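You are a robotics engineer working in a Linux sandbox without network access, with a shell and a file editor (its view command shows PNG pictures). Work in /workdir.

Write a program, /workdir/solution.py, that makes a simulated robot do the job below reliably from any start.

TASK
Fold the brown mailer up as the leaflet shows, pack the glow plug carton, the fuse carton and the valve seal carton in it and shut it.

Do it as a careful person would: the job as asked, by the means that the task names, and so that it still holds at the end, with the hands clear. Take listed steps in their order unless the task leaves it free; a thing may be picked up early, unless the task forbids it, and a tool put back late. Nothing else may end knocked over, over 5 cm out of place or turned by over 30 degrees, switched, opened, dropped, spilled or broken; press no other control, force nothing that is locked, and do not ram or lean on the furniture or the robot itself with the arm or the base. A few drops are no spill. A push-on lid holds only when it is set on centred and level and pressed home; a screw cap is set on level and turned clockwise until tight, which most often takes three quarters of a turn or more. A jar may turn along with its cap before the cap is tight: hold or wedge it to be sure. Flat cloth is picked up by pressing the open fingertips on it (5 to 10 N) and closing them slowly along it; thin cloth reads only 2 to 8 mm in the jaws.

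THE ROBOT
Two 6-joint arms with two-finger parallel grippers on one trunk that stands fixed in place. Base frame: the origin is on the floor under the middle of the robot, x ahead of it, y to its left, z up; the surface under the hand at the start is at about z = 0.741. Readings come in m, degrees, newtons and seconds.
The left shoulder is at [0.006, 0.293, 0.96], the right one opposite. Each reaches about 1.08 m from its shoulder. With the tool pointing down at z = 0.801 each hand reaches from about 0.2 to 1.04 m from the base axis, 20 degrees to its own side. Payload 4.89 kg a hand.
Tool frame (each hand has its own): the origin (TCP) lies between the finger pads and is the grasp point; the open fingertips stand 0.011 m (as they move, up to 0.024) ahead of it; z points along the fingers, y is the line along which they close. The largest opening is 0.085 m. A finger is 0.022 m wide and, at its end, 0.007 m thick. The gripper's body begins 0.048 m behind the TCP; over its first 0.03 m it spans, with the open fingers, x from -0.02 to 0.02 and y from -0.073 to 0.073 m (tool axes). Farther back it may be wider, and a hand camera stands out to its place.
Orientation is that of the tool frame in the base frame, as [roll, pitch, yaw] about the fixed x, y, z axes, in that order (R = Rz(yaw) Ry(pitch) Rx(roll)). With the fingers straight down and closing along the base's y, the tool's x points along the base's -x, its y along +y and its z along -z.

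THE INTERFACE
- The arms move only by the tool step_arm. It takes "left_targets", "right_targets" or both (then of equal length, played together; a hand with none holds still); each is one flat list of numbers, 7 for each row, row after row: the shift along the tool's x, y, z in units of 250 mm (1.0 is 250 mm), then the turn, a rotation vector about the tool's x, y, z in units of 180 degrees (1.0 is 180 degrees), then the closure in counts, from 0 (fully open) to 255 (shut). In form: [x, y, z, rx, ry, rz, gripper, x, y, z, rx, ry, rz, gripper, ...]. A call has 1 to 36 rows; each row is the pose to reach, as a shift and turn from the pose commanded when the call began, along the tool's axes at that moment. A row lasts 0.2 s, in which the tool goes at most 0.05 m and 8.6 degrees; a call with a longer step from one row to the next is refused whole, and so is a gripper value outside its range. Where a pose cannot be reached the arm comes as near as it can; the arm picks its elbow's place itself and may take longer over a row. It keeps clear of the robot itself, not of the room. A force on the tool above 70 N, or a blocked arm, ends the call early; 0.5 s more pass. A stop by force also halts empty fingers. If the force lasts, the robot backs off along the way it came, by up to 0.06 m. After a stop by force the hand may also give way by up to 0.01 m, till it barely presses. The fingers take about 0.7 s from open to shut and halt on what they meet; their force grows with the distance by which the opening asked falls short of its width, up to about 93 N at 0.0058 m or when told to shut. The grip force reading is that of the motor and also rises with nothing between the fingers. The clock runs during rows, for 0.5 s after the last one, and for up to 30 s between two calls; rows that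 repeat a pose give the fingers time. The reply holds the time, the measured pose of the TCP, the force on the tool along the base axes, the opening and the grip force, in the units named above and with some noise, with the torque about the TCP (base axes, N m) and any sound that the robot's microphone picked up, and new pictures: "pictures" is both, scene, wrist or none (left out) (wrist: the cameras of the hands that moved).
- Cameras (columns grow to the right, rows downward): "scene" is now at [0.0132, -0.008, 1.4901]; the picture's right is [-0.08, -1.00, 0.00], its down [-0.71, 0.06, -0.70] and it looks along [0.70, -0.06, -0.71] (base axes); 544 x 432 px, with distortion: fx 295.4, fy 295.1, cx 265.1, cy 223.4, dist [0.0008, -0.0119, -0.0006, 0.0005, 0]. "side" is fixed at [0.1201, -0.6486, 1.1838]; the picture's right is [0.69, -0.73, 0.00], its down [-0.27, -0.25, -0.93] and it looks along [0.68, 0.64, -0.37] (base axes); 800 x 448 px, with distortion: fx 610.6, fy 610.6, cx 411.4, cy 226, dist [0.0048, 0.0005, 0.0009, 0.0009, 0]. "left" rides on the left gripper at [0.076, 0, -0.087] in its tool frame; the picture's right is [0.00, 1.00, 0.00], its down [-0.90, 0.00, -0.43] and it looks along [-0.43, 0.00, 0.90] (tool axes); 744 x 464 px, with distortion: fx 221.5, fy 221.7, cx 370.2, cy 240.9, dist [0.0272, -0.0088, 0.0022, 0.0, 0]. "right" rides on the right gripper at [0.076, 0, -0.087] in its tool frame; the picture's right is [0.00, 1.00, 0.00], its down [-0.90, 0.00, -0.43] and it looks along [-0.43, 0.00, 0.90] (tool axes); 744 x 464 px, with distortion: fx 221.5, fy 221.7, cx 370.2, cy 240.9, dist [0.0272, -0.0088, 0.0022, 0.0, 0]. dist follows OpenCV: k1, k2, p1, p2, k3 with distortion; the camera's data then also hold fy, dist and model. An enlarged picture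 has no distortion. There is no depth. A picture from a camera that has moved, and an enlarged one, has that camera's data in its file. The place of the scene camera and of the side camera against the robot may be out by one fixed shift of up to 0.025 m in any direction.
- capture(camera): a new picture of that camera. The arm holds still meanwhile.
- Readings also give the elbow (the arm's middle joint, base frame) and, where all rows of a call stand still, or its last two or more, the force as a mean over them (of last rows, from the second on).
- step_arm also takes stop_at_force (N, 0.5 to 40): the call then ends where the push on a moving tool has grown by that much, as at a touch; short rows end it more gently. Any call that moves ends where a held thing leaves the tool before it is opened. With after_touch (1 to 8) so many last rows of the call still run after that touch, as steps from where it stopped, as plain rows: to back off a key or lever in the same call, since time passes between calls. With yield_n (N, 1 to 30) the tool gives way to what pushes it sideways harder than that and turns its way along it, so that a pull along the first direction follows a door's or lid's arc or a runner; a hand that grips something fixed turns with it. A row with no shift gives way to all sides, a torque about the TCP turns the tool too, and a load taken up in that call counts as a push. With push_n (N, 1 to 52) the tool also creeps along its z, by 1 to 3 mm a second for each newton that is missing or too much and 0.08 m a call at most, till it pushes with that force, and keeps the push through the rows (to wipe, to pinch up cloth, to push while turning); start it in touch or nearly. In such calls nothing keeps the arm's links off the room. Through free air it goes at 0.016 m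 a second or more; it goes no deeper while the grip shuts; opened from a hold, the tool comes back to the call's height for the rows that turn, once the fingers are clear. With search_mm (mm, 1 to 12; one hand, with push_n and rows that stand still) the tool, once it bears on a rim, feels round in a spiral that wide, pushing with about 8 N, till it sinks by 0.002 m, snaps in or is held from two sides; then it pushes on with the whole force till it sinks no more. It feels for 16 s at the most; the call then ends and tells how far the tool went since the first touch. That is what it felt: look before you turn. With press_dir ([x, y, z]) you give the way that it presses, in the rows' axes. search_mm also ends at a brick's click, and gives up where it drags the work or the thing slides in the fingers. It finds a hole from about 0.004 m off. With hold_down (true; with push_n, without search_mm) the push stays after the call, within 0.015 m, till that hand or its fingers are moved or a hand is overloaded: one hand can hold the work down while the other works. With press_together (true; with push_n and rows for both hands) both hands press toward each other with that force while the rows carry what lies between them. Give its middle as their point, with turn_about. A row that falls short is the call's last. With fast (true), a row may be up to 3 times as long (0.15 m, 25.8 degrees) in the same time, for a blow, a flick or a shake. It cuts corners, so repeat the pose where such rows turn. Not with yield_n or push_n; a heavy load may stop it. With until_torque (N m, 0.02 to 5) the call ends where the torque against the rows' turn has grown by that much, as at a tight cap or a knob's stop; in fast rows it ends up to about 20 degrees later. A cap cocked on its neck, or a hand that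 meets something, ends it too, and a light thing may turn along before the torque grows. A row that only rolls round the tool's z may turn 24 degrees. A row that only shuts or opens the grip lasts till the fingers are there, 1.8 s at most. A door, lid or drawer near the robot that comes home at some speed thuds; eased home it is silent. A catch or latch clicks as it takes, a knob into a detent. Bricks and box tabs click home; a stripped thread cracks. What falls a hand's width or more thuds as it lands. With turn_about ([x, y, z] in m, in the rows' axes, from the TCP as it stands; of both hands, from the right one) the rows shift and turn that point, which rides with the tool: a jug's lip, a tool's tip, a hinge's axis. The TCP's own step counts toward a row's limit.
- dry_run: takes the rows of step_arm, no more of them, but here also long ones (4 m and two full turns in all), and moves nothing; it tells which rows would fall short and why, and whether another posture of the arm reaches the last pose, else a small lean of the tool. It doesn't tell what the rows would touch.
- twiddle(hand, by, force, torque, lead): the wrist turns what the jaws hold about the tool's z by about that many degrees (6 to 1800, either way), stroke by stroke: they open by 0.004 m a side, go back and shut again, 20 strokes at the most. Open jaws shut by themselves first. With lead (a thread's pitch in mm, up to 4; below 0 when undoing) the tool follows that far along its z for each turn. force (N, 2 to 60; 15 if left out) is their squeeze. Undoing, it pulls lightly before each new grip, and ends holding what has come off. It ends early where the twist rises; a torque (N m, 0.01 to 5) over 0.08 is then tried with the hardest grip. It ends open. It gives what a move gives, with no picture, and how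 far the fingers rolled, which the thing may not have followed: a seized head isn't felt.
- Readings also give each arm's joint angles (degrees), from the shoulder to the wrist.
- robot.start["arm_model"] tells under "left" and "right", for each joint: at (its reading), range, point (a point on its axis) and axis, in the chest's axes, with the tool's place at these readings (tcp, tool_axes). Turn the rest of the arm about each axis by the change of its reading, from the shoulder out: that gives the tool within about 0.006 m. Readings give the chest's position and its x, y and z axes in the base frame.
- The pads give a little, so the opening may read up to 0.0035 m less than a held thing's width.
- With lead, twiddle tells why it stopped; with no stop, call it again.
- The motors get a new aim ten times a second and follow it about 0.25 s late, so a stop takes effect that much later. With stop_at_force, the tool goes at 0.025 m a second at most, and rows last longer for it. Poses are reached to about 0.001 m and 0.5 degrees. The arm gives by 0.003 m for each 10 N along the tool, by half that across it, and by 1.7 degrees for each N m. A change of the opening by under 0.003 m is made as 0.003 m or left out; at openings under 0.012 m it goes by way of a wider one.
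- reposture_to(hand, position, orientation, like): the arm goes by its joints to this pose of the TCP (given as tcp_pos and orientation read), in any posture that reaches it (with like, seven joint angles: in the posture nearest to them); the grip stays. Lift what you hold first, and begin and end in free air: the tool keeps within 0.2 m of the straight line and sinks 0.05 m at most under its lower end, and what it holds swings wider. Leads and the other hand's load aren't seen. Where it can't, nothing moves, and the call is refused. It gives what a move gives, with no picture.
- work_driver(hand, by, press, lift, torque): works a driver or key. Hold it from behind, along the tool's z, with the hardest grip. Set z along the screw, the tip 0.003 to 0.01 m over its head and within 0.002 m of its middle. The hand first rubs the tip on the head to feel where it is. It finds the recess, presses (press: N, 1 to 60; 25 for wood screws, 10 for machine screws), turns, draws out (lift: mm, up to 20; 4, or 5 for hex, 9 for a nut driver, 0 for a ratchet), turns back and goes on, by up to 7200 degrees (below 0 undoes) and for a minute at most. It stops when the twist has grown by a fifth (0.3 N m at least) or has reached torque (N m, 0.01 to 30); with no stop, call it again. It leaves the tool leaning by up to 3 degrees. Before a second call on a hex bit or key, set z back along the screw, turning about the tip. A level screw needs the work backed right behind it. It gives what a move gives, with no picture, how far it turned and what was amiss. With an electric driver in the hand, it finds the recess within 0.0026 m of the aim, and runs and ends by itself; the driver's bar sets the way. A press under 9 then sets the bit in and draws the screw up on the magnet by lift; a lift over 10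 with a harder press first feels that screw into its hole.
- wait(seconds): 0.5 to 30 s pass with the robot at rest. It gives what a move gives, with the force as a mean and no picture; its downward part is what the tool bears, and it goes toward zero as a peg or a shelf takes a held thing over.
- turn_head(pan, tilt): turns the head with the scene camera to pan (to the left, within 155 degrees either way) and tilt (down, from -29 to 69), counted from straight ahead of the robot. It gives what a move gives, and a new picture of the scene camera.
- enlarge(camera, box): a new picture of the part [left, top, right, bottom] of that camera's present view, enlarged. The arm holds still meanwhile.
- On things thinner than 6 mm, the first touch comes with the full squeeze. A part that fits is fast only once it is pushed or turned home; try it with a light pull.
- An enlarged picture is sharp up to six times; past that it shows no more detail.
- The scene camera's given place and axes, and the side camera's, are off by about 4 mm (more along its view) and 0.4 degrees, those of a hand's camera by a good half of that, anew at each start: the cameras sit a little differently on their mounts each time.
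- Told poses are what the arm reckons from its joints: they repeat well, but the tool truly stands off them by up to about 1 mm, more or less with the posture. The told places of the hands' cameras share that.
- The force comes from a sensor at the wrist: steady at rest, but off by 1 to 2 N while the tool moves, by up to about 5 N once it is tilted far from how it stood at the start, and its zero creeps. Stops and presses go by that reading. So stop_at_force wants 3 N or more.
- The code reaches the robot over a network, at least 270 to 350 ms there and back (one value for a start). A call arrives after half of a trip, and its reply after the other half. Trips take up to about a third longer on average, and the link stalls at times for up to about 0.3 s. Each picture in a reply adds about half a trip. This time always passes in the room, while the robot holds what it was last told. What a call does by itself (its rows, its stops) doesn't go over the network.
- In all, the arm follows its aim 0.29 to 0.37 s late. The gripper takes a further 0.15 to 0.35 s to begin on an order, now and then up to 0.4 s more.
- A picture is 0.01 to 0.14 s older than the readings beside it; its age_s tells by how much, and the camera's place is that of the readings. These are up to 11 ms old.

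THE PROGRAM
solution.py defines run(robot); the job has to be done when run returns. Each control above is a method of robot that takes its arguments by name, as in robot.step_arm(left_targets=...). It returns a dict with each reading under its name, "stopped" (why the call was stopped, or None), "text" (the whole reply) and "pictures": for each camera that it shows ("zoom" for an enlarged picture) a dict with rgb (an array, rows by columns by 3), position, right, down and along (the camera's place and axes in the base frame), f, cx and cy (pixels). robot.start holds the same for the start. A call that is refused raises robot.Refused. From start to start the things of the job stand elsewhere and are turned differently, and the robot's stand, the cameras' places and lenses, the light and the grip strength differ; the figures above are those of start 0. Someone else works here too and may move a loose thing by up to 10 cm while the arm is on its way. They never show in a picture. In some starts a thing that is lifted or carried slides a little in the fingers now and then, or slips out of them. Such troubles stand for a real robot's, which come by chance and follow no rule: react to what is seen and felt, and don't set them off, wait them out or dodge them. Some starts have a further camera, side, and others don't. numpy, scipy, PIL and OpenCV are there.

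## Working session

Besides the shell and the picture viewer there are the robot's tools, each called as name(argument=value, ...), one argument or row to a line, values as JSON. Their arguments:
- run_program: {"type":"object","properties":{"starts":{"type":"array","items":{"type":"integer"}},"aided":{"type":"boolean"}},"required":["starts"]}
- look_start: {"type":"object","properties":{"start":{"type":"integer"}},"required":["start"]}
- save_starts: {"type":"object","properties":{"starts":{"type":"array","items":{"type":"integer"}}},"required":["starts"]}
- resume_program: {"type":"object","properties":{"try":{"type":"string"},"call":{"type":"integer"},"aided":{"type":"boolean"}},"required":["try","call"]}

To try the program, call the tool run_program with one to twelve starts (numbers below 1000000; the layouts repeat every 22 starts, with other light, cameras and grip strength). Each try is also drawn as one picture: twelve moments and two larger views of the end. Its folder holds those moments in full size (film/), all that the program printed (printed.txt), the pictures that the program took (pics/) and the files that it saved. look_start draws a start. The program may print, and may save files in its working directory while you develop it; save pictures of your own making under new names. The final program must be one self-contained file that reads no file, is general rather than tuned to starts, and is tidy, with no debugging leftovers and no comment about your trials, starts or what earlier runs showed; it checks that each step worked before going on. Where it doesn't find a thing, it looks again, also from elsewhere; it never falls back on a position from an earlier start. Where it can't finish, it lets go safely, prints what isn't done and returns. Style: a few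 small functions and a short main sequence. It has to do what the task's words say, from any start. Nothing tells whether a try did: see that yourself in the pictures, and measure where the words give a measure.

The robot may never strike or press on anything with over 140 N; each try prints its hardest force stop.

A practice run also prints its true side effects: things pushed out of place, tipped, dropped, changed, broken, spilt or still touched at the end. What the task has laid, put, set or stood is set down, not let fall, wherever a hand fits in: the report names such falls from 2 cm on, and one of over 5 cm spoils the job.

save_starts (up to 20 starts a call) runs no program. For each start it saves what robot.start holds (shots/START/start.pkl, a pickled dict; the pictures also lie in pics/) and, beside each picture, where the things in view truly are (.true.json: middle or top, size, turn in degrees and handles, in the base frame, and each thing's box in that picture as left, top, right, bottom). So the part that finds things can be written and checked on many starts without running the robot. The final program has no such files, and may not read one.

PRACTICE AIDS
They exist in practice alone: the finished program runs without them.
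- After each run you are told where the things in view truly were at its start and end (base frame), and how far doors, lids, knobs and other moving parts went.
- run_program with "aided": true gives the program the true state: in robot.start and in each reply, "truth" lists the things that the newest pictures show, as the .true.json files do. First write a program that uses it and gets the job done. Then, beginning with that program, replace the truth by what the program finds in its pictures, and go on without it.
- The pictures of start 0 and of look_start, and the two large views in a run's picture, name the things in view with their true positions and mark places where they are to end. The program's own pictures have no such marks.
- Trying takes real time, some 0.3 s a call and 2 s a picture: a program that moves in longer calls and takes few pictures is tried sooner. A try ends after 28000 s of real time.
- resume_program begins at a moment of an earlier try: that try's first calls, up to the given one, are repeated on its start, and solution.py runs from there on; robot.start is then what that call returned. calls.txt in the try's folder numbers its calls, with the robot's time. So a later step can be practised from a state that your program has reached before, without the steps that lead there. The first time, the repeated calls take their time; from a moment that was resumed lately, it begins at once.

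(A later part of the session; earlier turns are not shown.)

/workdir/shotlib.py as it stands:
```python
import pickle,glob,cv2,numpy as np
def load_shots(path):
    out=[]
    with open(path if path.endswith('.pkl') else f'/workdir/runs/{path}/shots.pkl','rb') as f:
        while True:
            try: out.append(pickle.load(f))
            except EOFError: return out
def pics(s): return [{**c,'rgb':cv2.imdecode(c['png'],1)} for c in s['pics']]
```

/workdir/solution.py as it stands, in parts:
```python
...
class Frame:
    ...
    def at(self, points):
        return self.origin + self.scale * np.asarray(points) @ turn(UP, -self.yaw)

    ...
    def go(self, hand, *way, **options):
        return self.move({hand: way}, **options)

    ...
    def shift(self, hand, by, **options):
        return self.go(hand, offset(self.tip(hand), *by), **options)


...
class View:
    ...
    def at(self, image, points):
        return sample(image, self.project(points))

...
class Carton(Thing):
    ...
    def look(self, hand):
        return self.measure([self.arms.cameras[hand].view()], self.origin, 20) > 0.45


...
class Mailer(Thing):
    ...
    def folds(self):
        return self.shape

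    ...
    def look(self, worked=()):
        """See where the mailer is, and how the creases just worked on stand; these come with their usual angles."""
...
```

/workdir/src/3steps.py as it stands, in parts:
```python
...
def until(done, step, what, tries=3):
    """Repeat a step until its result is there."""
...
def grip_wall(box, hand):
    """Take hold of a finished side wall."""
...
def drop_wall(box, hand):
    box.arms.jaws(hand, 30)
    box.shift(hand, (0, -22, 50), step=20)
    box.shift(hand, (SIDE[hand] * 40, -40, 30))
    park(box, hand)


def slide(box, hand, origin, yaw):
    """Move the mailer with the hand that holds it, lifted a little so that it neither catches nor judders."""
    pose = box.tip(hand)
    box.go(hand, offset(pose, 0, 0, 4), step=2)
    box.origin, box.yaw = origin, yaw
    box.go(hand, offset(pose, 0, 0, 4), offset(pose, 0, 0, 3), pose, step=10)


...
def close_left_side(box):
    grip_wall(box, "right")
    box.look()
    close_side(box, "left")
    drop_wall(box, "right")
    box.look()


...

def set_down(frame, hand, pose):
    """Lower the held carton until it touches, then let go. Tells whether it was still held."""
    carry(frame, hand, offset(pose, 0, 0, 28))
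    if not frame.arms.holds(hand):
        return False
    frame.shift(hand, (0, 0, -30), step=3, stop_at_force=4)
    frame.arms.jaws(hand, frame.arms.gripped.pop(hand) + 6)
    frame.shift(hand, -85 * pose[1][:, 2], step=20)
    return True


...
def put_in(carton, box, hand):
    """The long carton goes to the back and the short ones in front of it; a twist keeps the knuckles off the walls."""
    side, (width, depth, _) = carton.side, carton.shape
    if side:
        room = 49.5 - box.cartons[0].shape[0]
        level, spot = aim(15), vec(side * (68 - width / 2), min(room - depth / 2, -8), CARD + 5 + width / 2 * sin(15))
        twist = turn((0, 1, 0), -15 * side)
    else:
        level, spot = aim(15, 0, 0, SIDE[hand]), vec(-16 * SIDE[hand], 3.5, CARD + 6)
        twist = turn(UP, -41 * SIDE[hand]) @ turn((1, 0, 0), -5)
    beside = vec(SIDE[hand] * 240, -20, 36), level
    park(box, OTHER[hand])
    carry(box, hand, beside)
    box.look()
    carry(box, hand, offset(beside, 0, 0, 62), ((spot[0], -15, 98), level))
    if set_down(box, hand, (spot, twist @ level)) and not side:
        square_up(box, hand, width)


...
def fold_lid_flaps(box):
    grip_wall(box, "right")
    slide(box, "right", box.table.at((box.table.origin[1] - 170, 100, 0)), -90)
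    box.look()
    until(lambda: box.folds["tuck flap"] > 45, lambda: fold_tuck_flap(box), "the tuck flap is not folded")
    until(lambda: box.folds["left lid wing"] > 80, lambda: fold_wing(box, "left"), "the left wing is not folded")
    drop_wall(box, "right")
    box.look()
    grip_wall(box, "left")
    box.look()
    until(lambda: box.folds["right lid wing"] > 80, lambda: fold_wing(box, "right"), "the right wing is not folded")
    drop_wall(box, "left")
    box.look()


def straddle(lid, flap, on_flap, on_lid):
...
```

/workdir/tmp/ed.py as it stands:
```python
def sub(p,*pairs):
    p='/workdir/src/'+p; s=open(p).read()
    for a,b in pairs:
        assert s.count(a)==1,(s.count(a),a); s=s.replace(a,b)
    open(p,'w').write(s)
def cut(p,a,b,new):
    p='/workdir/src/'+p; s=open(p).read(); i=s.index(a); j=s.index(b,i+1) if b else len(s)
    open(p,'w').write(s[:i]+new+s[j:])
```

```bash
cd /workdir && cat src/2vision.py
```

```text
# ---------------------------------------------------------------- seeing

def grid(*axes):
    return np.stack(np.meshgrid(*axes, indexing="ij"), axis=-1).astype(float)


def span(reach, step):
    return step * np.arange(-(reach // step), reach // step + 1)


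def sample(image, pixels):
    """An image's values at pixels; NaN outside it."""
    spots = np.float32(pixels).reshape(len(pixels), -1, 2)
    values = cv2.remap(image, spots, None, cv2.INTER_LINEAR, borderValue=(np.nan,) * 4)
    return values.reshape(pixels.shape[:-1] + image.shape[2:])


class Camera:
    """A camera with its colour cast and the error of its mount (shift and turn in its own axes)."""

    def __init__(self, arms, name):
        self.arms, self.name, self.cast, self.error, self.last = arms, name, np.ones(3), np.zeros(6), None

    def view(self):
        self.last = View(self, self.arms.robot.capture(camera=self.name)["pictures"][self.name])
        return self.last

    def close_up(self, points):
        """An enlarged view of points, for a camera that has not moved since its last view."""
        pixels, size = self.last.project(points), self.last.rgb.shape[1::-1]
        corners = np.clip([pixels.min(axis=0) - 10, pixels.max(axis=0) + 10], 0, size)
        reply = self.arms.robot.enlarge(camera=self.name, box=corners.astype(int).ravel().tolist())
        return View(self, reply["pictures"]["zoom"])

    def unknowns(self):
        spreads = (12, 12, 12, 0.4, 0.4, 0.4) if self.name == "scene" else (2, 2, 2.5, 0.25, 0.25, 0.25)
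        return [(self.error, k, spread) for k, spread in enumerate(spreads)]


class View:
    def __init__(self, camera, picture):
        self.camera, self.rgb = camera, np.float32(picture["rgb"])
        self.position = 1000 * vec(*picture["position"])
        self.axes = np.column_stack([picture[axis] for axis in ("right", "down", "along")])
        self.focal, self.centre = vec(picture["f"], picture.get("fy", picture["f"])), vec(picture["cx"], picture["cy"])
        self.distortion = picture.get("dist", np.zeros(5))

    def eye(self):
        return self.position + self.axes @ self.camera.error[:3]

    def project(self, points):
        rays = (points - self.eye()) @ (self.axes @ turn(self.camera.error[3:], 1))
        flat = rays[..., :2] / np.maximum(rays[..., 2:], 1)
        k1, k2, p1, p2, k3 = self.distortion
        r2 = np.minimum(flat[..., :1] ** 2 + flat[..., 1:] ** 2, 4.5)
        stretch = 1 + r2 * (k1 + r2 * (k2 + r2 * k3)) + 2 * (flat @ (p2, p1))[..., None]
        return (flat * stretch + r2 * (p2, p1)) * self.focal + self.centre

    def at(self, image, points):
        return sample(image, self.project(points))

    def colours(self):
        return cv2.GaussianBlur(self.rgb, (0, 0), 0.7) / np.float32(self.camera.cast)

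    def balance(self, points):
        """Take the camera's colour cast from points that lie mostly on the grey table."""
        colours = self.at(self.rgb, points).reshape(-1, 3)
        tints = colours[colours.mean(axis=1) > 45]
        tints /= tints.mean(axis=1, keepdims=True)
        warmth = tints[:, 0] - tints[:, 2]
        self.camera.cast = np.median(tints[warmth < np.percentile(warmth, 60)], axis=0)


def edges_of(faces):
    """Start and end of every edge of some convex faces, and the normal of its face."""
    counts = list(map(len, faces))
    starts, ends = np.vstack(faces), np.vstack([part for face in faces for part in (face[1:], face[:1])])
    first = np.cumsum([0] + counts[:-1])
    normals = unit(np.cross(ends[first] - starts[first], ends[first + 1] - starts[first + 1]))
    return starts, ends, np.repeat(normals, counts, axis=0), first


def cover(edges, eye, rays):
    """How far behind a face's plane the ends of rays lie, at the most, of the faces in their line of sight."""
    starts, ends, normals, first = edges
    sides = rays @ np.cross(starts - eye, ends - eye).T
    meets = np.minimum.reduceat(sides, first, axis=1) * np.maximum.reduceat(sides, first, axis=1) > 0
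    planes = np.sum((starts - eye) * normals, axis=1)[first]
    return np.where(meets, (rays @ normals[first].T - planes) * np.sign(planes), -np.inf).max(axis=1)


class Sight:
    """The short pieces of a thing's edges that one view shows, and what the picture holds across them."""

    def __init__(self, thing, view):
        self.thing, self.view, self.colours, self.mask = thing, view, view.colours(), thing.mask(view)

    def pick(self, edges):
        starts, ends, normals, first = edges
        eye, lengths = self.view.eye(), np.linalg.norm(ends - starts, axis=1)
        counts = np.round(lengths / self.thing.piece).astype(int)
        edge = np.repeat(np.arange(len(starts)), counts)
        share = ((np.arange(len(edge)) - (np.cumsum(counts) - counts)[edge] + 0.5) / counts[edge])[:, None]
        along = unit(ends - starts)[edge]
        outward = np.cross(along, normals[edge])
        rays = starts[edge] + share * (ends - starts)[edge] - eye
        beyond, within = (cover(edges, eye, rays + way * outward) for way in (5, -4))
        shown = (beyond < -1.5) & (within < 1) & np.isfinite(self.view.at(self.mask, eye + rays))
        self.edge, self.share, self.free = edge[shown], share[shown], np.isinf(beyond[shown])
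        facing = -np.sum(unit(rays) * normals[edge], axis=1, keepdims=True)[shown]
        self.lift = self.thing.thickness / 2 * np.clip(3 * facing, -1, 1)
        points = self.points(edges)
        self.pixels = self.view.project(points)
        self.along = self.view.project(points + along[shown]) - self.pixels
        normal = unit(self.along[:, ::-1] * (1, -1))
        sideways = unit(np.cross(along, rays))[shown]
        sideways *= np.where(np.sum(sideways * outward[shown], axis=1, keepdims=True) < 0, -1, 1)
        self.across = normal * np.sum(normal * (self.view.project(points + sideways) - self.pixels), axis=1)[:, None]
        self.grain = 1 / np.linalg.norm(self.across, axis=1)
        return shown.any()

    def points(self, edges):
        starts, ends, normals = (part[self.edge] for part in edges[:3])
        return starts + self.share * (ends - starts) + self.lift * normals

    def shifts(self, edges):
        """How far outward the pieces seem to move, in millimetres, if the edges lie like this."""
        return np.sum((self.view.project(self.points(edges)) - self.pixels) * self.across, axis=1) * self.grain ** 2

    def strength(self, offsets):
        """How much the picture looks like each piece's edge at offsets outward from it, from 0 to 1."""
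        def profile(image, pixels):
            steps = (offsets + pixels * np.maximum(self.grain, 0.6)[:, None])[..., None, None]
            spread = np.linspace(-0.4, 0.4, 5)[:, None] * self.thing.piece * self.along[:, None, None]
            return sample(image, self.pixels[:, None, None] + steps * self.across[:, None, None] + spread).mean(axis=2)
        inner, outer = profile(self.colours, -1), profile(self.colours, 1)
        change = np.linalg.norm((inner - outer) @ vec((0.33, 1.5, 0), (0.33, 0, 1), (0.33, -1.5, -1)), axis=-1)
        light = (profile(self.colours, -3) + profile(self.colours, 3)).mean(axis=-1) + 30
        contrast = change ** 2 / (change ** 2 + (0.08 * light) ** 2)
        ending = np.clip(profile(self.mask, -3) - profile(self.mask, 3), -0.3, 0.7)
        return np.nan_to_num(contrast * (0.3 + ending * self.free[:, None])), np.nan_to_num(change)


class Thing(Frame):
    """Something on the table that is found by laying the edges of its faces over pictures."""

    def sights(self, views):
        return [Sight(self, view) for view in views]

    def visible(self, sights):
        edges = edges_of(self.faces())
        return [sight for sight in sights if sight.pick(edges)]

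    def agreement(self, sights):
        """For each visible piece of edge, how well the pictures bear it out."""
        offsets = span(4, 1)
        return np.concatenate([[0]] + [(sight.strength(offsets)[0] * np.exp(-offsets ** 2 / 18)).max(axis=1)
                                       for sight in self.visible(sights)])

    def score(self, sights):
        return np.sum(self.agreement(sights) - 0.15)

    def variant(self, origin, turned=0):
        other = copy.copy(self)
        other.origin, other.yaw, other.shape = vec(*origin), self.yaw + turned, self.shape.copy()
        return other

    def become(self, variant):
        self.origin, self.yaw, self.shape = variant.origin, variant.yaw, variant.shape

    def search(self, sights, reach, swing, step):
        """The variant, on a coarse grid of places round this one, whose outline fits best."""
        shifts, options = grid(span(reach, step), span(reach, step), [0]).reshape(-1, 1, 3), {}
        radius = np.linalg.norm(np.vstack(self.faces()).std(axis=0))
        for turned in span(swing, np.degrees(1.2 * step / radius)):
            other = self.variant(self.origin, turned)
            votes = -np.linalg.norm(shifts[:, 0], axis=1) / reach
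            for sight in other.visible(sights):
                some = np.flatnonzero(sight.free)[::2]
                if len(some):
                    pixels = sight.view.project(sight.points(edges_of(other.faces()))[some] + shifts)
                    inner, outer = (sample(sight.mask, pixels + way * step * sight.across[some]) for way in (-1, 1))
                    votes += np.nansum(inner - outer, axis=1)
            other.origin += shifts[votes.argmax(), 0]
            options[other] = votes.max()
        return max(options, key=options.get)

    def fit(self, sights, unknowns=(), blurs=(6, 2.5, 1.5)):
        """Adjust the place, and unknowns given as (holder, key, spread), till the edges lie on the pictures' edges."""
        unknowns = [(self.origin, 0, 15), (self.origin, 1, 15), (vars(self), "yaw", 8), *unknowns]
        total = np.zeros(len(unknowns))
        for widest in blurs:
            seen, offsets = self.visible(sights), span(2.5 * widest + 1, 0.5)
            if not seen:
                return
            strength, change = map(np.vstack, zip(*[sight.strength(offsets) for sight in seen]))
            peaks = strength * (change >= maximum_filter1d(change, 5, mode="constant", cval=np.inf)) + 1e-9
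            noise = 1 + (0.4 * np.concatenate([sight.grain for sight in seen])) ** 2
            slopes = []
            for holder, key, spread in unknowns:
                holder[key] += spread / 100
                edges = edges_of(self.faces())
                slopes.append(100 * np.concatenate([sight.shifts(edges) for sight in seen]))
                holder[key] -= spread / 100
            slopes, step = np.array(slopes), np.zeros(len(unknowns))
            for blur in np.geomspace(widest, 0.5, 15):
                near = peaks * np.exp(-(offsets - (step @ slopes)[:, None]) ** 2 / (2 * (noise + blur ** 2))[:, None])
                targets = near ** 2 @ offsets / (np.sum(near ** 2, axis=1) + 1e-30)
                weighted = slopes * 0.3 * near.max(axis=1) / (noise + blur ** 2)
                step = np.linalg.solve(weighted @ slopes.T + np.eye(len(step)), weighted @ targets - total)
            total += step
            for (holder, key, spread), amount in zip(unknowns, step):
                holder[key] += spread * amount

    def keep_best(self, sights, rivals):
        """Fit this thing and some variants of it, and take over one that fits clearly better."""
        for thing in (self, *rivals):
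            thing.fit(sights, thing.unknowns())
        self.become(max((self, *rivals), key=lambda thing: thing.score(sights) + 2 * (thing is self)))


class Table(Thing):
    """The table top; its origin is the work place on its near edge, and its shape holds its two ends and depth."""
    piece, thickness, shape = 30, 0, vec(-600, 600, 730)

    def faces(self):
        left, right, depth = self.shape
        return [self.at(np.insert(strip(left, right, 0, depth), 2, 0, axis=1))]

    def mask(self, view):
        red, green, blue = cv2.split(view.colours())
        return np.clip(1.3 - 8 * np.abs(red - blue) / (green + 30), 0, 1) * np.clip(green / 25 - 1.4, 0, 1)

    def edge_contrast(self, views):
        """How much lighter it is just inside the near edge than just outside."""
        points = self.at(grid(span(520, 8), (-2, 2), [0])[:, :, 0])
        light = np.log(8 + np.vstack([view.at(view.rgb, points).mean(axis=2) for view in views]))
        return np.nanmean(np.clip(light[:, 1] - light[:, 0], -0.6, 0.6))

    def find(self, views):
        sights = self.sights(views)
        rough = self.search(sights, 240, 15, 20)
        rough.fit(sights, [(rough.shape, k, 25) for k in range(3)], blurs=(20, 10, 5))
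        options = [rough.variant(rough.at((0, v, 0)), turned) for v in span(16, 1) for turned in span(1.5, 0.15)]
        self.become(max(options, key=lambda table: table.edge_contrast(views)))
        return self.edge_contrast(views) > 0.15

    def work_at(self, y):
        along = (y - self.origin[1]) / sin(self.yaw)
        self.origin, self.shape = self.at((along, 0, 0)), self.shape - (along, along, 0)

    def spots(self, margin, depth, step):
        across = np.arange(self.shape[0] + margin, self.shape[1] - margin, step)
        return self.at(grid(across, np.arange(margin, depth, step), [0])[:, :, 0])


# name: (hue and its tolerance), (saturation and chroma that tell it from the mailer), usual shape, side in the mailer
CARTONS = {"glow plug": ((48, 21), (0.5, 95), (30, 106, 18), 0),
           "fuse": ((2, 21), (0.25, 40), (70, 45, 16), 1),
           "valve seal": ((130, 45), (0.25, 20), (50, 62, 17), -1)}


class Carton(Thing):
    """A carton; it is gripped across the first of its three sizes."""
    piece, thickness, packed = 8, 0, False

    def __init__(self, table, name):
        super().__init__(table.arms, table.origin, table.yaw)
        self.name, ((self.hue, self.tolerance), self.vivid, self.usual, self.side) = name, CARTONS[name]

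    def faces(self):
        foot, top = (self.at(np.insert(strip(-0.5, 0.5, -0.5, 0.5), 2, z, axis=1) * self.shape) for z in (0, 1))
        return [top] + [vec(foot[k - 1], foot[k], top[k], top[k - 1]) for k in range(4)]

    def footprint(self):
        return self.at(grid(span(0.5, 0.5), span(0.5, 0.25), [0]).reshape(-1, 3) * self.shape)

    def unknowns(self):
        return [(self.shape, k, 0.06 * size) for k, size in enumerate(self.usual)]

    def tint(self, view, palest=0.25, chroma=0):
        hue, saturation, value = cv2.split(cv2.cvtColor(view.colours(), cv2.COLOR_RGB2HSV))
        tests = (self.tolerance - np.abs(wrap(hue - self.hue))) / 7, 6 * (saturation - palest), value / 25 - 0.6
        return np.clip(tests, 0, 1).prod(axis=0) * (saturation * value > chroma)

    def mask(self, view):
        return np.clip(self.tint(view, 0.08) + np.maximum(view.colours().max(axis=2) / 35 - 4.5, 0), 0, 1)

    def measure(self, views, centre, reach):
        sights, self.shape = self.sights(views), vec(*self.usual)
        rival = self.variant(centre).search(sights, reach, 90, 4)
        self.keep_best(sights, [rival, rival.variant(rival.origin, 90).search(sights, 12, 0, 3)])
        return self.agreement(sights).mean()

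    def area_in(self, box, views):
        inside = box.at(grid(span(70, 2), span(50, 2), [20]))
        return np.nansum([view.at(self.tint(view, *self.vivid), inside) for view in views])

    def find(self, views, box):
        """Find the carton by its colour, in the mailer or else on the table."""
        self.packed = len(box.locked) == 2 and self.area_in(box, views) > 90
        if self.packed:
            return True
        spots = box.table.spots(15, 460, 5)
        tops = spots + (0, 0, 12)
        tints = [view.at(self.tint(view), tops) * box.leaves_free(view, tops) for view in views]
        evidence = cv2.GaussianBlur(np.nansum(tints, axis=0), (0, 0), 4)
        return evidence.max() > 0.35 and self.measure(views, spots.reshape(-1, 3)[evidence.argmax()], 36) > 0.25

    def look(self, hand):
        return self.measure([self.arms.cameras[hand].view()], self.origin, 20) > 0.45


NEAR, WIDE = (110, 20, 8), (300, 60, 10)


class Mailer(Thing):
    """The mailer; its shape holds the angle of each panel's crease, and the loose creases are followed by eye."""
    piece, thickness = 16, CARD

    def __init__(self, arms, origin):
        super().__init__(arms, origin, -90)
        self.shape, self.loose, self.locked = dict.fromkeys(PANELS, 0.0), set(), set()
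        self.table, self.cartons = None, []

    @property
    def folds(self):
        return self.shape

    def swing(self):
        """The turn that would set it square to the table's edge."""
        return wrap(self.table.yaw - self.yaw)

    def faces(self):
        return [self.at(on_panel(name, CORNERS[name], self.folds)) for name in PANELS]

    def unknowns(self):
        return [(self.folds, name, 5) for name in PANELS if name in self.loose]

    def mask(self, view):
        red, _, blue = cv2.split(view.colours())
        return np.clip(7 * (red - blue) / (red + 30) - 0.3, 0, 1)

    def leaves_free(self, view, points):
        rays = points.reshape(-1, 3) - view.eye()
        return np.isinf(cover(edges_of(self.faces()), view.eye(), rays)).reshape(points.shape[:-1])

    def free_creases(self):
        parts = [f"{hand} {part}" for hand in HANDS if hand not in self.locked for part in SIDE_PARTS[:3]]
        walls = [] if self.locked else ["back wall", "front wall"]
        return [*walls, *parts, "lid", "tuck flap", "left lid wing", "right lid wing"]

    def expect(self, folds, loose=True):
        self.folds.update(folds)
        self.loose = self.loose | set(folds) if loose else self.loose - set(folds)

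    def scan(self, sights, name):
        """Try a crease at all its angles."""
        expected, scores = self.folds[name], {}
        for angle in range(-8, 116, 4):
            self.folds[name] = angle
            scores[angle] = self.score(sights) - min(abs(angle - expected) / 15, 1.5)
        self.folds[name] = max(scores, key=scores.get)

    def follow(self, views, creases=(), region=NEAR):
        """Bring the model up to date with some views; tells how well they bear it out."""
        sights = self.sights(views)
        self.keep_best(sights, [self.search(sights, *region)])
        for name in creases:
            self.scan(sights, name)
        self.fit(sights, self.unknowns(), blurs=(3, 1.5))
        return self.agreement(sights).mean()

    def views(self, *more_faces):
        scene, *hands = self.arms.cameras.values()
        return [scene.close_up(np.vstack([*self.faces(), *more_faces]))] + [camera.view() for camera in hands]

    def look(self, worked=()):
        """See where the mailer is, and how the creases just worked on stand; these come with their usual angles."""
        before = self.faces()
        for region in NEAR, WIDE, NEAR:
            self.expect(worked)
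            known = self.origin.copy()
            if self.follow(self.views(*before), worked, region) > 0.25 and np.linalg.norm(self.origin - known) < 25:
                return
        raise Unfinished("the mailer is not to be seen where it was")

    def find_flat(self, views):
        """The first search, which also finds the cameras' colour casts and the table's rough height."""
        for view in views:
            view.balance(self.origin + grid(span(180, 8), span(450, 8), [0]))
        sights = self.sights(views)
        blank = self.search(sights[1:], 360, 180, 12)
        blank.fit(sights, [(blank.origin, 2, 10), *views[0].camera.unknowns()], blurs=(10, 6, 2.5))
        found = blank.agreement(sights).mean() > 0.45
        if found:
            self.become(blank)
        return found


def look_round(arms, found, what):
    """Look over the table from one standpoint after another till something is found; gives the last views."""
    for ahead, apart, lean in ((560, 200, 22), (690, 370, 15), (640, 130, 15)):
        above = Frame(arms, (ahead, 0, TABLE_HEIGHT + 330), -90)
        above.move({hand: [((SIDE[hand] * apart, 0, 0), aim(lean), 85)] * 3 for hand in HANDS})
        views = [camera.view() for camera in arms.cameras.values()]
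        if found(views):
            return views
    raise Unfinished(f"{what} is not to be seen")


def look_for_cartons(box):
    missing = [carton for carton in box.cartons if not carton.packed]

    def found(views):
        if box.follow(views) > 0.25:
            missing[:] = [carton for carton in missing if not carton.find(views, box)]
        return not missing
    look_round(box.arms, found, "a carton")
```

```bash
cd /workdir && cat src/9dev.py; cat mk.sh fin.sh ex.sh lg.sh; cat tmp/creep.py tmp/wings.py
```

```text
# ---------------------------------------------------------------- development only
import pickle, sys, time, traceback
np.set_printoptions(precision=1, suppress=True, linewidth=220)
DEV=dict(call=0,replies=[],worst=np.zeros(3),notes=[])
def short(n): return ''.join(w[0] for w in n.split())
def log(*a):
    with open('log.txt','a') as f: print(*a,file=f)
def where():
    f=sys._getframe(1); out=[]
    while f and f.f_code.co_name not in('run','job'):
        if f.f_code.co_name not in('send','dev_send','move','go','shift','sweep','until','<lambda>','step','shots','jaws','look','dev_follow','dev_find','dev_measure','found','look_round','f'): out.append(f.f_code.co_name)
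        f=f.f_back
    return '<'.join(out[:2])
class Counted:
    def __init__(s,robot): s.r=robot; s.start=robot.start; s.Refused=robot.Refused
    def __getattr__(s,n):
        def f(**k):
            r=getattr(s.r,n)(**k); DEV['call']+=1; r['call']=DEV['call']
            if n=='step_arm': DEV['replies']=[]
            elif r.get('pictures'): DEV['replies'].append(r)
            return r
        return f
plain_send=Arms.send
def dev_send(s,batch,**o):
    n=plain_send(s,batch,**o); r=s.reading; B=DEV.get('box'); t=f"{DEV['call']} {r['clock']:.0f}s {where()}"
    for h in HANDS:
        F=vec(*r[h+'_ft_force'])
        if B is not None and (h in batch or np.abs(F).max()>7):
            p,R=s.measured(h); w=s.opening(h)
            t+=f" | {h[0]} {B.local(p+R[:,2]*tip_reach(w))} F{(F@turn(UP,B.yaw)).round().astype(int)}"+(f' w{w:.1f} g{s.squeeze(h):.0f}' if w>0.5 else '')
    odd=[l[:170] for l in r['text'].split('\n') if not l.startswith(('clock','left_','right_','chest','head','stops so')) and not any(k in l for k in('joints allow','as much as was asked'))]
    if r['stopped']: odd=[l for l in odd if r['stopped'][:30] not in l]+['STOP '+r['stopped'].replace('as much as was asked','ASKED')[:150]]
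    log(t,*(['!!']+odd if odd else [])); return n
Arms.send=dev_send
def truth(): return {t['name']:t for r in DEV['replies'][-3:] for t in r.get('truth') or []}
def shots(kind,thing,free=()):
    pics=[{**{k:v for k,v in c.items() if k!='rgb'},'name':n,'png':cv2.imencode('.png',c['rgb'])[1]} for r in DEV['replies'][-3:] for n,c in r['pictures'].items()]
    with open('shots.pkl','ab') as f:
        pickle.dump(dict(kind=kind,call=DEV['call'],where=where(),free=free,truth=truth(),pics=pics,cams={n:(c.cast,c.error) for n,c in thing.arms.cameras.items()},
            prior={k:v for k,v in vars(thing).items() if k not in('arms','cartons','table')}),f)
def true_pose(T):
    m=T['brown mailer']; a=np.radians(m['yaw']); c=vec(*m['centre']); ang=[]
    for n,t in T.items():
        if 'outer wall' in n or ('wall top' in n and abs(t['centre'][2]-c[2])<0.01):
            d=vec(*t['pivot'])-c; b=np.arctan2(d[1],d[0])+(np.pi if 'left' in n else 0)
            ang.append((b-a+np.pi)%(2*np.pi)-np.pi)
    return c*1000,np.degrees(a+np.clip(np.mean(ang or [0]),-0.008,0.008))
def true_folds(T):
    now={n[13:]:t['now'] for n,t in T.items() if 'now' in t}
    if 'brown mailer' not in T: return now
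    F=Frame(None,*true_pose(T))
    def piv(*ends): 
        p=[F.local(vec(*t['pivot'])*1000)[1:] for n,t in T.items() if n.endswith(ends) and 'pivot' in t]; return np.mean(p,0) if p else None
    for n,ends,sg in(('back wall',('back ear','mailer lid'),1),('front wall',('front ear',),-1)):
        p=piv(*ends)
        if n not in now and p is not None: now[n]=np.degrees(np.arctan2(p[1],sg*p[0]-56.5))
    p=piv('wing','tuck flap')
    if 'lid' not in now and p is not None and 'back wall' in now:
        b=now['back wall']; now['lid']=wrap(np.degrees(np.arctan2(p[1]-68.7*sin(b),p[0]-56.5-68.7*cos(b)))-b)
    return now
plain_follow=Mailer.follow
def dev_follow(B,views,creases=(),*rest,**k):
    DEV['box']=B; shots('box',B,creases); was=B.variant(B.origin); q=plain_follow(B,views,creases,*rest,**k); T=truth(); tf=true_folds(T); e=''
    if 'brown mailer' in T: c,y=true_pose(T); e=vec(*-B.local(c)[:2],wrap(B.yaw-y)); DEV['worst']=np.maximum(DEV['worst'],np.abs(e)*('stage' in DEV))
    log(f"{DEV['call']}    LOOK {where()} q{q:.2f} moved {was.local(B.origin)[:2]} {B.yaw-was.yaw:.1f} err {e}",*[f'{short(n)}={a:.0f}/{tf.get(n,np.nan):.0f}' for n,a in B.folds.items() if n in creases or abs(a-was.folds[n])>4 or abs(a-tf.get(n,a))>(12 if 'top' in n or 'inner' in n else 6.5)])
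    if 'brown mailer' in T and len(B.locked)==2:
        F=Frame(None,*true_pose(T)); ins=[f"{n[0]}{F.local(vec(*t['centre'])*1000).round()+(0,0,1.5)} y{wrap(t['yaw']-F.yaw,180):.0f} t{t['tilt']}" for n,t in T.items() if 'carton' in n and abs(F.local(vec(*t['centre'])*1000)[0])<95]
        if ins: log('   inside',*ins)
    return q
Mailer.follow=dev_follow
plain_measure=Carton.measure
def dev_measure(C,views,*rest):
    if len(views)==1: shots('carton',C)
    q=plain_measure(C,views,*rest); t=truth().get(C.name+' carton'); e=''
    if t: e=vec(*C.local(vec(*t['centre'])*1000)[:2],wrap(C.yaw-t['yaw']+90*(C.name!='fuse'),180),*(C.shape-vec(*t['size'])[[0,1,2] if C.name=='fuse' else [1,0,2]]*1000))
    log('   carton',C.name,DEV['box'].local(C.origin)[:2].round(),round(C.yaw-DEV['box'].yaw),C.shape,f'q{q:.2f} err',e); return q
Carton.measure=dev_measure
plain_area=Carton.area_in
def dev_area(C,*a):
    r=plain_area(C,*a)
    if r>5: log('   carton',C.name,'area in box',round(r))
    return r
Carton.area_in=dev_area
plain_feel=feel
def feel(*a):
    h=plain_feel(*a); log('   felt height',round(h,1)); return h
STAGES='clear_way raise_walls prepare_sides close_sides pack fold_lid_flaps shut'.split()
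RESUME=None
def staged(name):
    plain=globals()[name]
    def f(box,*rest):
        A=box.arms; keep=A.robot,A.reading; A.robot=None; A.reading={k:v for k,v in A.reading.items() if k not in('pictures','truth')}
        for c in A.cameras.values(): c.last.rgb=c.last.rgb[...,:0].copy()
        with open(f'state_{name}{2 if DEV.get("stage")==name else ""}.pkl','wb') as out: pickle.dump((DEV['call'],box),out)
        A.robot,A.reading=keep; log(DEV['call'],'==== STAGE',name); DEV['stage']=name
        return plain(box,*rest)
    globals()[name]=f
for _n in STAGES: staged(_n)
import types; _m=sys.modules['sol']=types.ModuleType('sol')
for _n,_c in list(globals().items()):
    if isinstance(_c,type) and _c.__module__==Counted.__module__ and _c is not Counted: _c.__module__='sol'; setattr(_m,_n,_c)
def resumed(robot):
    import base64
    DEV['call'],box=pickle.loads(base64.b64decode(RESUME[2])); box.arms.robot=robot; assert abs(robot.start.get('clock',0)-box.arms.reading['clock'])<8 or 'clock' not in robot.start; DEV.update(box=box)
    for n in STAGES[STAGES.index(RESUME[0]):STAGES.index(RESUME[1])+1]: persist(globals()[n],box)
job=run
def run(robot):
    try: (resumed if RESUME else job)(Counted(robot))
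    except Exception: print(traceback.format_exc()[-700:])
    B=DEV['box']; print(DEV.get('stage'),DEV['call'],DEV['worst'],*[f'{short(n)}={a:.0f}' for n,a in B.folds.items() if abs(a-92)>8 and n!='floor'])
# mk.sh [RUN_startS FIRST_STAGE LAST_STAGE]
cd /workdir/src; cat 1core.py 2*.py 3steps.py 4main.py 9dev.py > ../solution.py
if [ -n "$1" ]; then echo "RESUME=('$2','${3:-shut}','$(base64 -w0 ../runs/$1/state_$2.pkl)')" >> ../solution.py; grep "STAGE $2" ../runs/$1/log.txt; fi
cd /workdir/src; cat 1core.py 2vision.py 3steps.py 4main.py > ../solution.py
# ex.sh RUN_startS STAGE FILE : resume state of STAGE, then run experiment(box, table) from FILE
sh /workdir/mk.sh $1 $2 $2; cat $3 >> /workdir/solution.py; echo "$2=lambda box,*r: experiment(box)" >> /workdir/solution.py
sed -i 's/assert abs(robot.start.get(.clock.,0)[^;]*; //' /workdir/solution.py
# lg.sh RUN START FROM TO [pattern]
f=$(find /workdir/runs/$1_start$2 -name log.txt); awk -v a=${3:-0} -v b=${4:-99999} '{ if ($1+0>0) n=$1+0; if (n>=a && n<=b) print }' $f | grep -E "${5:-.}" | grep -v "park<[^!]*$" | sed -E 's/\[ +/[/g; s/ +/ /g; s/\. / /g; s/\.\]/]/g' | cut -c1-${6:-210}
import glob,re,sys,numpy as np
for f in sorted(glob.glob(f'/workdir/runs/{sys.argv[1]}/log.txt')):
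    t=open(f).read()
    if 'STAGE shut' not in t or 'STAGE fold_lid_flaps' not in t: continue
    a,b=t.split('STAGE fold_lid_flaps')[0],t.split('STAGE shut')[0]
    def last(s):
        l=re.findall(r'inside .*',s)
        return {m[0]:np.array(m[1].split(),float) for m in re.findall(r'(\w)\[([^\]]*)\]',l[-1])} if l else {}
    A,B=last(a),last(b)
    ends=re.findall(r'shut_lid<shut \| l \[ *[-\d.]+ +-(?:4|5[0-4])[\d.]* +([\d.]+) *\] F\[([^\]]*)\]',t)
    if A: print(f.split('/')[-2],*[f'{k}{(B[k]-A[k])[:2].astype(int)}' for k in A if k in B],[(z,F.split()[2]) for z,F in ends])
import sys; sys.path.insert(0,'/workdir')
from shotlib import *
exec(open('/workdir/solution.py').read().split('STAGES=')[0])
for f in sorted(glob.glob(f'/workdir/runs/{sys.argv[1]}/shots.pkl')):
    S=[s for s in load_shots(f) if s['where'].startswith('hold_rim<shut')]
    if not S: continue
    T=S[0]['truth']
    if 'brown mailer' not in T: continue
    F=Frame(None,*true_pose(T)); out=[]
    for n,t in sorted(T.items()):
        if 'wing' in n: out.append(f"{n[13]}{t['now']:.1f}")
        if 'carton' in n:
            C=Frame(None,vec(*t['centre'])*1000,t['yaw']); P=F.local(C.at(grid((-500,500),(-500,500),[0]).reshape(-1,3)*t['size']))
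            out.append(f"{n[0]} u{P[:,0].min():.0f}..{P[:,0].max():.0f} v{P[:,1].min():.0f}..{P[:,1].max():.0f}")
    print(f.split('/')[-2],' | '.join(out))
```

```bash
cd /workdir && python3 tmp/wings.py '090*'; echo; python3 tmp/wings.py '088*'; echo; python3 tmp/creep.py '090*'
```

```text
090_start160039 l95.3 | r96.2 | f u4..72 v-32..12 | g u-66..40 v24..54 | v u-69..-15 v-52..15
090_start22008 l94.2 | r96.3 | f u-8..68 v-37..11 | g u-62..40 v25..55 | v u-70..-18 v-49..15
090_start229054 l95.0 | r96.6 | f u2..70 v-30..13 | g u-69..44 v22..55 | v u-66..-20 v-41..16
090_start298070 l94.6 | r98.0 | f u4..70 v-32..11 | g u-65..45 v23..56 | v u-69..-19 v-44..17
090_start367085 l95.2 | r94.4 | f u1..73 v-35..13 | g u-62..44 v24..54 | v u-69..-17 v-48..16
090_start436101 l94.8 | r95.2 | f u5..80 v-32..16 | g u-58..54 v21..53 | v u-52..-2 v-42..18
090_start505116 l95.5 | r95.8 | f u-1..73 v-33..15 | g u-71..42 v23..56 | v u-70..-22 v-41..18
090_start574132 l95.4 | r95.6 | f u-0..70 v-31..14 | g u-62..41 v25..55 | v u-71..-21 v-42..19
090_start643147 l95.6 | r95.1 | f u-1..71 v-32..14 | g u-61..37 v27..55 | v u-70..-20 v-40..20
090_start712156 l94.8 | r94.2 | f u-7..68 v-33..15 | g u-66..42 v24..56 | v u-70..-16 v-47..19
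090_start781167 l96.6 | r94.7 | f u4..72 v-31..13 | g u-66..46 v20..54 | v u-70..-16 v-46..20
090_start91023 l94.6 | r98.0 | f u3..69 v-29..14 | g u-70..44 v21..54 | v u-69..-19 v-43..18

088_start220 l95.7 | r95.7 | f u-0..70 v-31..15 | g u-72..40 v22..55 | v u-70..-22 v-37..22
088_start221 l94.4 | r95.4 | f u2..70 v-33..10 | g u-63..43 v24..54 | v u-69..-21 v-36..22
088_start222 l93.9 | r94.5 | f u2..70 v-31..12 | g u-60..38 v26..54 | v u-71..-19 v-44..21
088_start223 l94.9 | r95.5 | f u2..70 v-29..16 | g u-65..42 v24..56 | v u-69..-17 v-40..25
088_start224 l94.7 | r95.7 | f u-2..74 v-33..16 | g u-62..41 v25..55 | v u-69..-17 v-38..25
088_start225 l95.6 | r94.9 | f u-1..69 v-33..12 | g u-65..39 v25..55 | v u-71..-23 v-37..21
088_start226 l93.5 | r95.3 | f u1..71 v-31..14 | g u-68..44 v23..55 | v u-70..-20 v-40..22
088_start239 l94.9 | r95.5 | f u2..72 v-29..16 | g u-66..46 v23..55 | v u-68..-22 v-36..21

090_start160039 g[ 0 -1] f[-1 -3] v[-1 -2] [('74.', '18')]
090_start22008 g[0 1] f[ 0 -1] v[ 0 -1] [('66.3', '5')]
090_start229054 g[-1  0] f[-1  0] v[3 0] [('65.8', '4')]
090_start298070 g[ 0 -1] f[ 1 -1] v[ 1 -1] [('66.4', '4')]
090_start367085 g[0 0] f[-2 -1] v[0 0] [('66.6', '4')]
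090_start436101 g[11 -2] f[5 0] v[18 -1] [('77.4', '26'), ('141.7', '-1'), ('66.1', '2')]
090_start505116 g[1 0] f[0 0] v[0 0] [('66.8', '4')]
090_start574132 g[ 1 -1] f[ 0 -1] v[ 1 -1] [('65.7', '4')]
090_start643147 g[ 0 -1] f[0 0] v[ 0 -1] [('66.4', '8')]
090_start712156 g[0 1] f[1 1] v[1 1] [('66.3', '4')]
090_start781167 g[ 0 -1] f[ 0 -1] v[0 0] [('66.6', '6')]
090_start91023 g[0 0] f[-1  0] v[0 1] [('66.4', '5')]
```

```bash
cd /workdir && f=runs/090_start160039/log.txt; grep -n "STAGE" $f; sh lg.sh 090 160039 0 9999 "set_down|inside|square_up|carry|slide" 200 | head -70
```

```text
15:26 ==== STAGE clear_way
49:57 ==== STAGE raise_walls
90:103 ==== STAGE prepare_sides
161:189 ==== STAGE close_sides
212:251 ==== STAGE pack
349:388 ==== STAGE fold_lid_flaps
400:447 ==== STAGE shut
435:484 ==== STAGE shut
461:511 ==== STAGE shut
49 88s carry<set_down | r [370.4 -69.7 34 ] F[0 0 -1] w53.5 g2
50 91s set_down<aside | r [370.6 -70.2 4.3] F[1 -1 1] w53.5 g2
51 92s set_down<aside | r [370.5 -70.5 4.7] F[0 -1 -1] w60.5 g0
52 94s set_down<aside | r [370.9 -92.7 87.5] F[1 -1 -1] w60.5 g0
107 219s slide<shove | r [0.5 -68.7 40.3] F[1 -1 -2] w2.7 g34
108 222s slide<shove | r [0.3 -69 36.4] F[1 0 -1] w2.7 g34
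182 390s slide<shove | l [0.2 -70.2 41.5] F[1 1 0] w2.7 g34
183 393s slide<shove | l [-0 -70.7 38.5] F[1 1 2] w2.7 g34
279 582s carry<put_in | l [-240.5 -20.3 35.9] F[0 0 -2] w29.5 g3
283 585s carry<put_in | l [-240.4 -20.3 98.3] F[0 0 -1] w29.5 g3
284 588s carry<put_in | l [15.9 -15.2 97.6] F[-1 0 -1] w29.5 g4
285 590s carry<set_down | l [15.7 3.7 37 ] F[0 0 -1] w29.5 g3
286 594s set_down<put_in | l [16.2 3.9 9.3] F[-1 0 0] w30.0 g3 !! STOP stopped in row 10 (left hand): the force on the tool changed by ASKED; the commanded pose now lies on the row's line, as far alon
287 595s set_down<put_in | l [15.7 2.6 10 ] F[-1 0 0] w35.5 g0
288 597s set_down<put_in | l [-5.6 -6.2 92 ] F[0 0 0] w35.5 g0
290 603s hold_rim<square_up | r [163.8 20.3 122 ] F[-2 1 -3]
297 LOOK hold_rim<square_up q0.51 moved [0.4 0.3] 0.2 err [-0 -0.2 -0.1]
 inside g[14 3 12.5] y41 t0
298 614s square_up<put_in | l [34 -26.6 45.2] F[0 0 0] | r [93.3 20 74 ] F[-4 1 17]
299 620s square_up<put_in | l [-12 16 10.9] F[1 -1 0] | r [93.4 20.1 74.1] F[-3 1 16]
300 621s square_up<put_in | l [-12.2 11.9 10.7] F[1 1 0] | r [93.4 20.1 74 ] F[-3 1 16]
301 623s square_up<put_in | l [-12.3 -7.9 95.6] F[0 1 0] | r [93.4 20.1 74 ] F[-3 1 16]
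302 625s release<square_up | r [93.9 19 95.7] F[-2 1 -3]
 inside g[-13 40 12.5] y0 t0
332 688s carry<put_in | r [240.2 -19.8 36.4] F[0 -1 -1] w67.3 g3
 inside g[-13 40 12.5] y0 t0
336 691s carry<put_in | r [240.3 -19.2 98.6] F[0 -1 -1] w67.3 g2
337 694s carry<put_in | r [34.6 -13.9 98.1] F[0 -1 -1] w67.3 g3
338 695s carry<set_down | r [34.1 -6.4 45.4] F[2 -2 0] w67.3 g3
339 698s set_down<put_in | r [34.2 -6.4 15.9] F[2 -1 1] w67.3 g3
340 700s set_down<put_in | r [33.7 -6.9 17.5] F[2 -1 -1] w74.0 g0
341 702s set_down<put_in | r [12.6 -29.2 96.4] F[2 -1 -1] w74.0 g0
 inside g[-13 40 12.5] y0 t0 f[36 -7 10.5] y-1 t0
374 769s carry<put_in | r [239.2 -20.1 36 ] F[0 -1 -1] w53.2 g3
 inside g[-13 40 12.5] y0 t0 f[36 -7 10.5] y-1 t0
378 773s carry<put_in | r [240 -20.4 98.4] F[1 -1 -1] w53.2 g3
379 776s carry<put_in | r [-41.7 -15.9 98.7] F[1 0 -1] w53.2 g3
380 777s carry<set_down | r [-42.4 -15.7 44.2] F[0 0 -1] w53.2 g3
381 780s set_down<put_in | r [-41.9 -15.6 14.4] F[-1 0 1] w53.2 g4
382 782s set_down<put_in | r [-41.5 -16.1 15.6] F[0 0 -1] w60.0 g0
383 784s set_down<put_in | r [-20.4 -37.2 94.5] F[0 0 -2] w60.0 g0
 inside g[-13 40 12.5] y0 t0 f[39 -7 10.5] y0 t0 v[-41 -17 11.5] y89 t0
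392 800s slide<fold_lid_flaps | r [94.6 -19.2 45.5] F[1 -1 -3] w9.5 g39
393 804s slide<fold_lid_flaps | r [94.8 -18.6 43.1] F[0 -1 0] w9.5 g39
 inside g[-13 40 12.5] y0 t0 f[39 -7 10.5] y0 t0 v[-42 -17 11.5] y-90 t0
 inside g[-13 40 12.5] y0 t0 f[39 -8 10.5] y0 t0 v[-42 -17 11.5] y-90 t0
 inside g[-13 39 12.5] y0 t0 f[39 -9 10.5] y0 t0 v[-41 -18 11.5] y-90 t0
 inside g[-13 39 12.5] y0 t0 f[39 -9 10.5] y0 t0 v[-41 -18 11.5] y-90 t0
 inside g[-12 39 12.5] y0 t0 f[39 -9 10.5] y0 t0 v[-41 -19 11.5] y-90 t0
 inside g[-13 39 12.5] y0 t0 f[39 -10 10.5] y0 t0 v[-42 -19 11.5] y89 t0
 inside g[-13 39 12.5] y0 t0 f[38 -10 10.5] y0 t0 v[-42 -19 11.5] y89 t0
 inside g[-13 39 12.5] y0 t0 f[38 -10 10.5] y0 t0 v[-42 -19 11.5] y-90 t0
 inside g[-13 40 12.5] y-0 t0 f[38 -10 9.5] y-0 t0 v[-42 -20 12.5] y90 t0
 inside g[-14 40 12.5] y-0 t0 f[37 -10 10.5] y-0 t0 v[-42 -19 11.5] y90 t0
 inside g[-13 40 12.5] y-0 t0 f[38 -10 10.5] y-0 t0 v[-41 -19 11.5] y90 t0
 inside g[-13 40 12.5] y-0 t0 f[38 -9 10.5] y-0 t0 v[-42 -19 11.5] y90 t0
 inside g[-13 40 12.5] y-0 t0 f[38 -9 10.5] y-0 t0 v[-42 -19 11.5] y90 t0
 inside g[-13 40 12.5] y-0 t0 f[38 -9 10.5] y-0 t0 v[-41 -19 11.5] y90 t0
 inside g[-14 40 12.5] y0 t0 f[38 -10 10.5] y-1 t0 v[-42 -20 11.5] y89 t0
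 inside g[-14 39 12.5] y-0 t0 f[37 -10 10.5] y-0 t0 v[-42 -20 11.5] y90 t0
```

```bash
cd /workdir && f=runs/090_start436101/log.txt; grep -n "STAGE" $f; n=$(grep "STAGE fold_lid" $f | cut -d' ' -f1); sh lg.sh 090 436101 $((n-3)) $((n+12)) . 220; echo; grep -h "slide<fold_lid" runs/08[4-9]*/log.txt runs/090*/log.txt | awk 'NR%2==0' | sed -E 's/\[ +/[/g; s/ +/ /g' | cut -c1-110
```

```text
14:25 ==== STAGE clear_way
52:60 ==== STAGE raise_walls
99:114 ==== STAGE prepare_sides
172:202 ==== STAGE close_sides
239:280 ==== STAGE pack
446:487 ==== STAGE fold_lid_flaps
497:546 ==== STAGE shut
531:582 ==== STAGE shut
484 953s look_for_cartons<handle | l [-246.1 -144.8 323 ] F[-1 1 0] w85.1 g0 | r [152.6 -109.2 323.1] F[0 1 0] w85.1 g0
487 LOOK look_for_cartons<handle q0.58 moved [0.4 0.5] 0.4 err [-0.2 1.6 0 ]
 inside g[-13 39 11.5] y-0 t0 f[38 -8 11.5] y-0 t0 v[-45 -11 10.5] y90 t0
 carton valve seal area in box 528
487 ==== STAGE fold_lid_flaps
488 958s grip_wall<fold_lid_flaps | r [94.9 -41 87.4] F[-1 1 0] w29.9 g0
489 960s grip_wall<fold_lid_flaps | r [95 -20.9 44.4] F[0 0 1] w29.9 g0
490 962s grip_wall<fold_lid_flaps | r [94.9 -20.9 42.9] F[-1 3 3] w9.7 g33
491 964s slide<fold_lid_flaps | r [95.2 -20.5 44.9] F[0 1 -1] w9.7 g33
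492 970s slide<fold_lid_flaps | r [94.3 -21.1 46.7] F[2 -2 14] w9.7 g33
495 LOOK fold_lid_flaps<persist q0.48 moved [-1.8 -1.1] -0.4 err [-0.4 0.9 0.1]
 inside g[-2 37 11.5] y0 t0 f[44 -8 11.5] y0 t0 v[-27 -11 10.5] y89 t0
496 976s fold_tuck_flap<fold_lid_flaps | l [-49.3 56.4 262.6] F[0 1 0] w49.5 g0 | r [95.7 -19.2 46 ] F[0 -3 8] w9.7 g33
497 979s fold_tuck_flap<fold_lid_flaps | l [-47.7 56.8 202.7] F[-1 1 0] w49.5 g0 | r [95.9 -19.3 45.9] F[0 -3 8] w9.7 g32
498 981s fold_tuck_flap<fold_lid_flaps | l [-47.5 56.6 201.9] F[0 0 0] w2.9 g36 | r [95.8 -19.3 45.8] F[-1 1 10] w9.7 g33
499 985s fold_tuck_flap<fold_lid_flaps | l [-47.5 92.4 171.4] F[1 3 4] w2.9 g36 | r [95.4 -18.3 46 ] F[-1 2 9] w9.7 g33

399 815s slide<fold_lid_flaps | r [94.7 -19.5 42.7] F[1 0 0] w9.6 g25
404 853s slide<fold_lid_flaps | r [95.2 -20.2 46. ] F[3 -1 8] w9.7 g58
422 892s slide<fold_lid_flaps | r [95.1 -20.6 43. ] F[2 0 -1] w9.5 g53
369 768s slide<fold_lid_flaps | r [94.2 -18. 43.7] F[-1 -2 -2] w9.5 g22
400 824s slide<fold_lid_flaps | r [94.6 -20.1 42.8] F[0 2 2] w9.5 g54
410 853s slide<fold_lid_flaps | r [95.6 -18.6 42.8] F[0 3 5] w9.6 g56
428 886s slide<fold_lid_flaps | r [95.4 -20. 43.3] F[-1 4 1] w9.6 g78
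450 925s slide<fold_lid_flaps | r [94.9 -19.7 43.6] F[0 0 1] w9.6 g36
450 925s slide<fold_lid_flaps | r [94.1 -19.6 43.7] F[0 -1 2] w9.6 g36
457 940s slide<fold_lid_flaps | r [95.4 -18.5 44. ] F[0 -1 4] w9.6 g21
389 812s slide<fold_lid_flaps | r [94.6 -19.5 43.6] F[-1 2 3] w9.7 g42
357 742s slide<fold_lid_flaps | r [94.7 -20.2 43.7] F[0 -1 3] w9.5 g48
370 779s slide<fold_lid_flaps | r [94.9 -18.2 42.4] F[0 1 -1] w9.5 g30
358 780s slide<fold_lid_flaps | r [95. -20.1 46.6] F[4 0 11] w9.7 g63
393 792s slide<fold_lid_flaps | r [95. -20.6 42.8] F[0 -3 3] w9.5 g52
395 796s slide<fold_lid_flaps | r [95.3 -18.8 45.7] F[-1 1 8] w9.7 g16
415 840s slide<fold_lid_flaps | r [94.8 -20.5 42.6] F[1 -3 3] w9.7 g24
397 817s slide<fold_lid_flaps | r [95.2 -19.9 43.1] F[1 0 -1] w9.5 g54
393 804s slide<fold_lid_flaps | r [94.8 -18.6 43.1] F[0 -1 0] w9.5 g39
451 912s slide<fold_lid_flaps | r [94.9 -18.7 42.8] F[1 2 3] w9.6 g28
413 847s slide<fold_lid_flaps | r [95.1 -20.6 44.8] F[3 -1 10] w9.5 g16
418 896s slide<fold_lid_flaps | r [93.7 -20.4 43.2] F[0 -2 1] w9.6 g88
365 754s slide<fold_lid_flaps | r [95.2 -18.7 43.2] F[0 -1 3] w9.6 g32
492 970s slide<fold_lid_flaps | r [94.3 -21.1 46.7] F[2 -2 14] w9.7 g33
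410 858s slide<fold_lid_flaps | r [94.5 -19.9 43.4] F[0 1 -1] w9.7 g28
448 921s slide<fold_lid_flaps | r [94.7 -20.8 43.4] F[0 -1 2] w9.6 g27
461 964s slide<fold_lid_flaps | r [95.9 -17.9 42.4] F[1 1 1] w9.7 g66
520 1051s slide<fold_lid_flaps | r [95.3 -19.2 43.1] F[3 1 2] w9.7 g30
411 882s slide<fold_lid_flaps | r [94.3 -20. 42.7] F[-1 0 0] w9.7 g69
387 800s slide<fold_lid_flaps | r [94.2 -18.3 43.4] F[0 -1 -2] w9.6 g20
```

```bash
cd /workdir && cp -r src old/src_090 && cat > tmp/e1.py <<'EOF'
import sys; sys.path.insert(0,'tmp')
from ed import *
sub('3steps.py',
('''def set_down(frame, hand, pose):
    """Lower the held carton until it touches, then let go. Tells whether it was still held."""''',
'''def set_down(frame, hand, pose, nudge=0):
    """Lower the held carton until it touches, nudge it back and let go. Tells whether it was still held."""'''),
('''    frame.shift(hand, (0, 0, -30), step=3, stop_at_force=4)
    frame.arms.jaws''','''    frame.shift(hand, (0, 0, -30), step=3, stop_at_force=4)
    frame.shift(hand, (0, nudge, 0), step=2)
    frame.arms.jaws'''),
('''if set_down(box, hand, (spot, twist @ level)) and not side:''','''if set_down(box, hand, (spot, twist @ level), 8 * abs(side)) and not side:'''),
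('''    grip_wall(box, "right")
    slide(box, "right", box.table.at((box.table.origin[1] - 170, 100, 0)), -90)
    box.look()
    until(lambda: box.folds["tuck''','''    grip_wall(box, "left")
    slide(box, "left", box.table.at((box.table.origin[1] - 170, 100, 0)), -90)
    drop_wall(box, "left")
    box.look()
    grip_wall(box, "right")
    box.look()
    until(lambda: box.folds["tuck'''))
EOF
python3 tmp/e1.py; sh mk.sh; wc -l solution.py
```

```text
1544 solution.py
```

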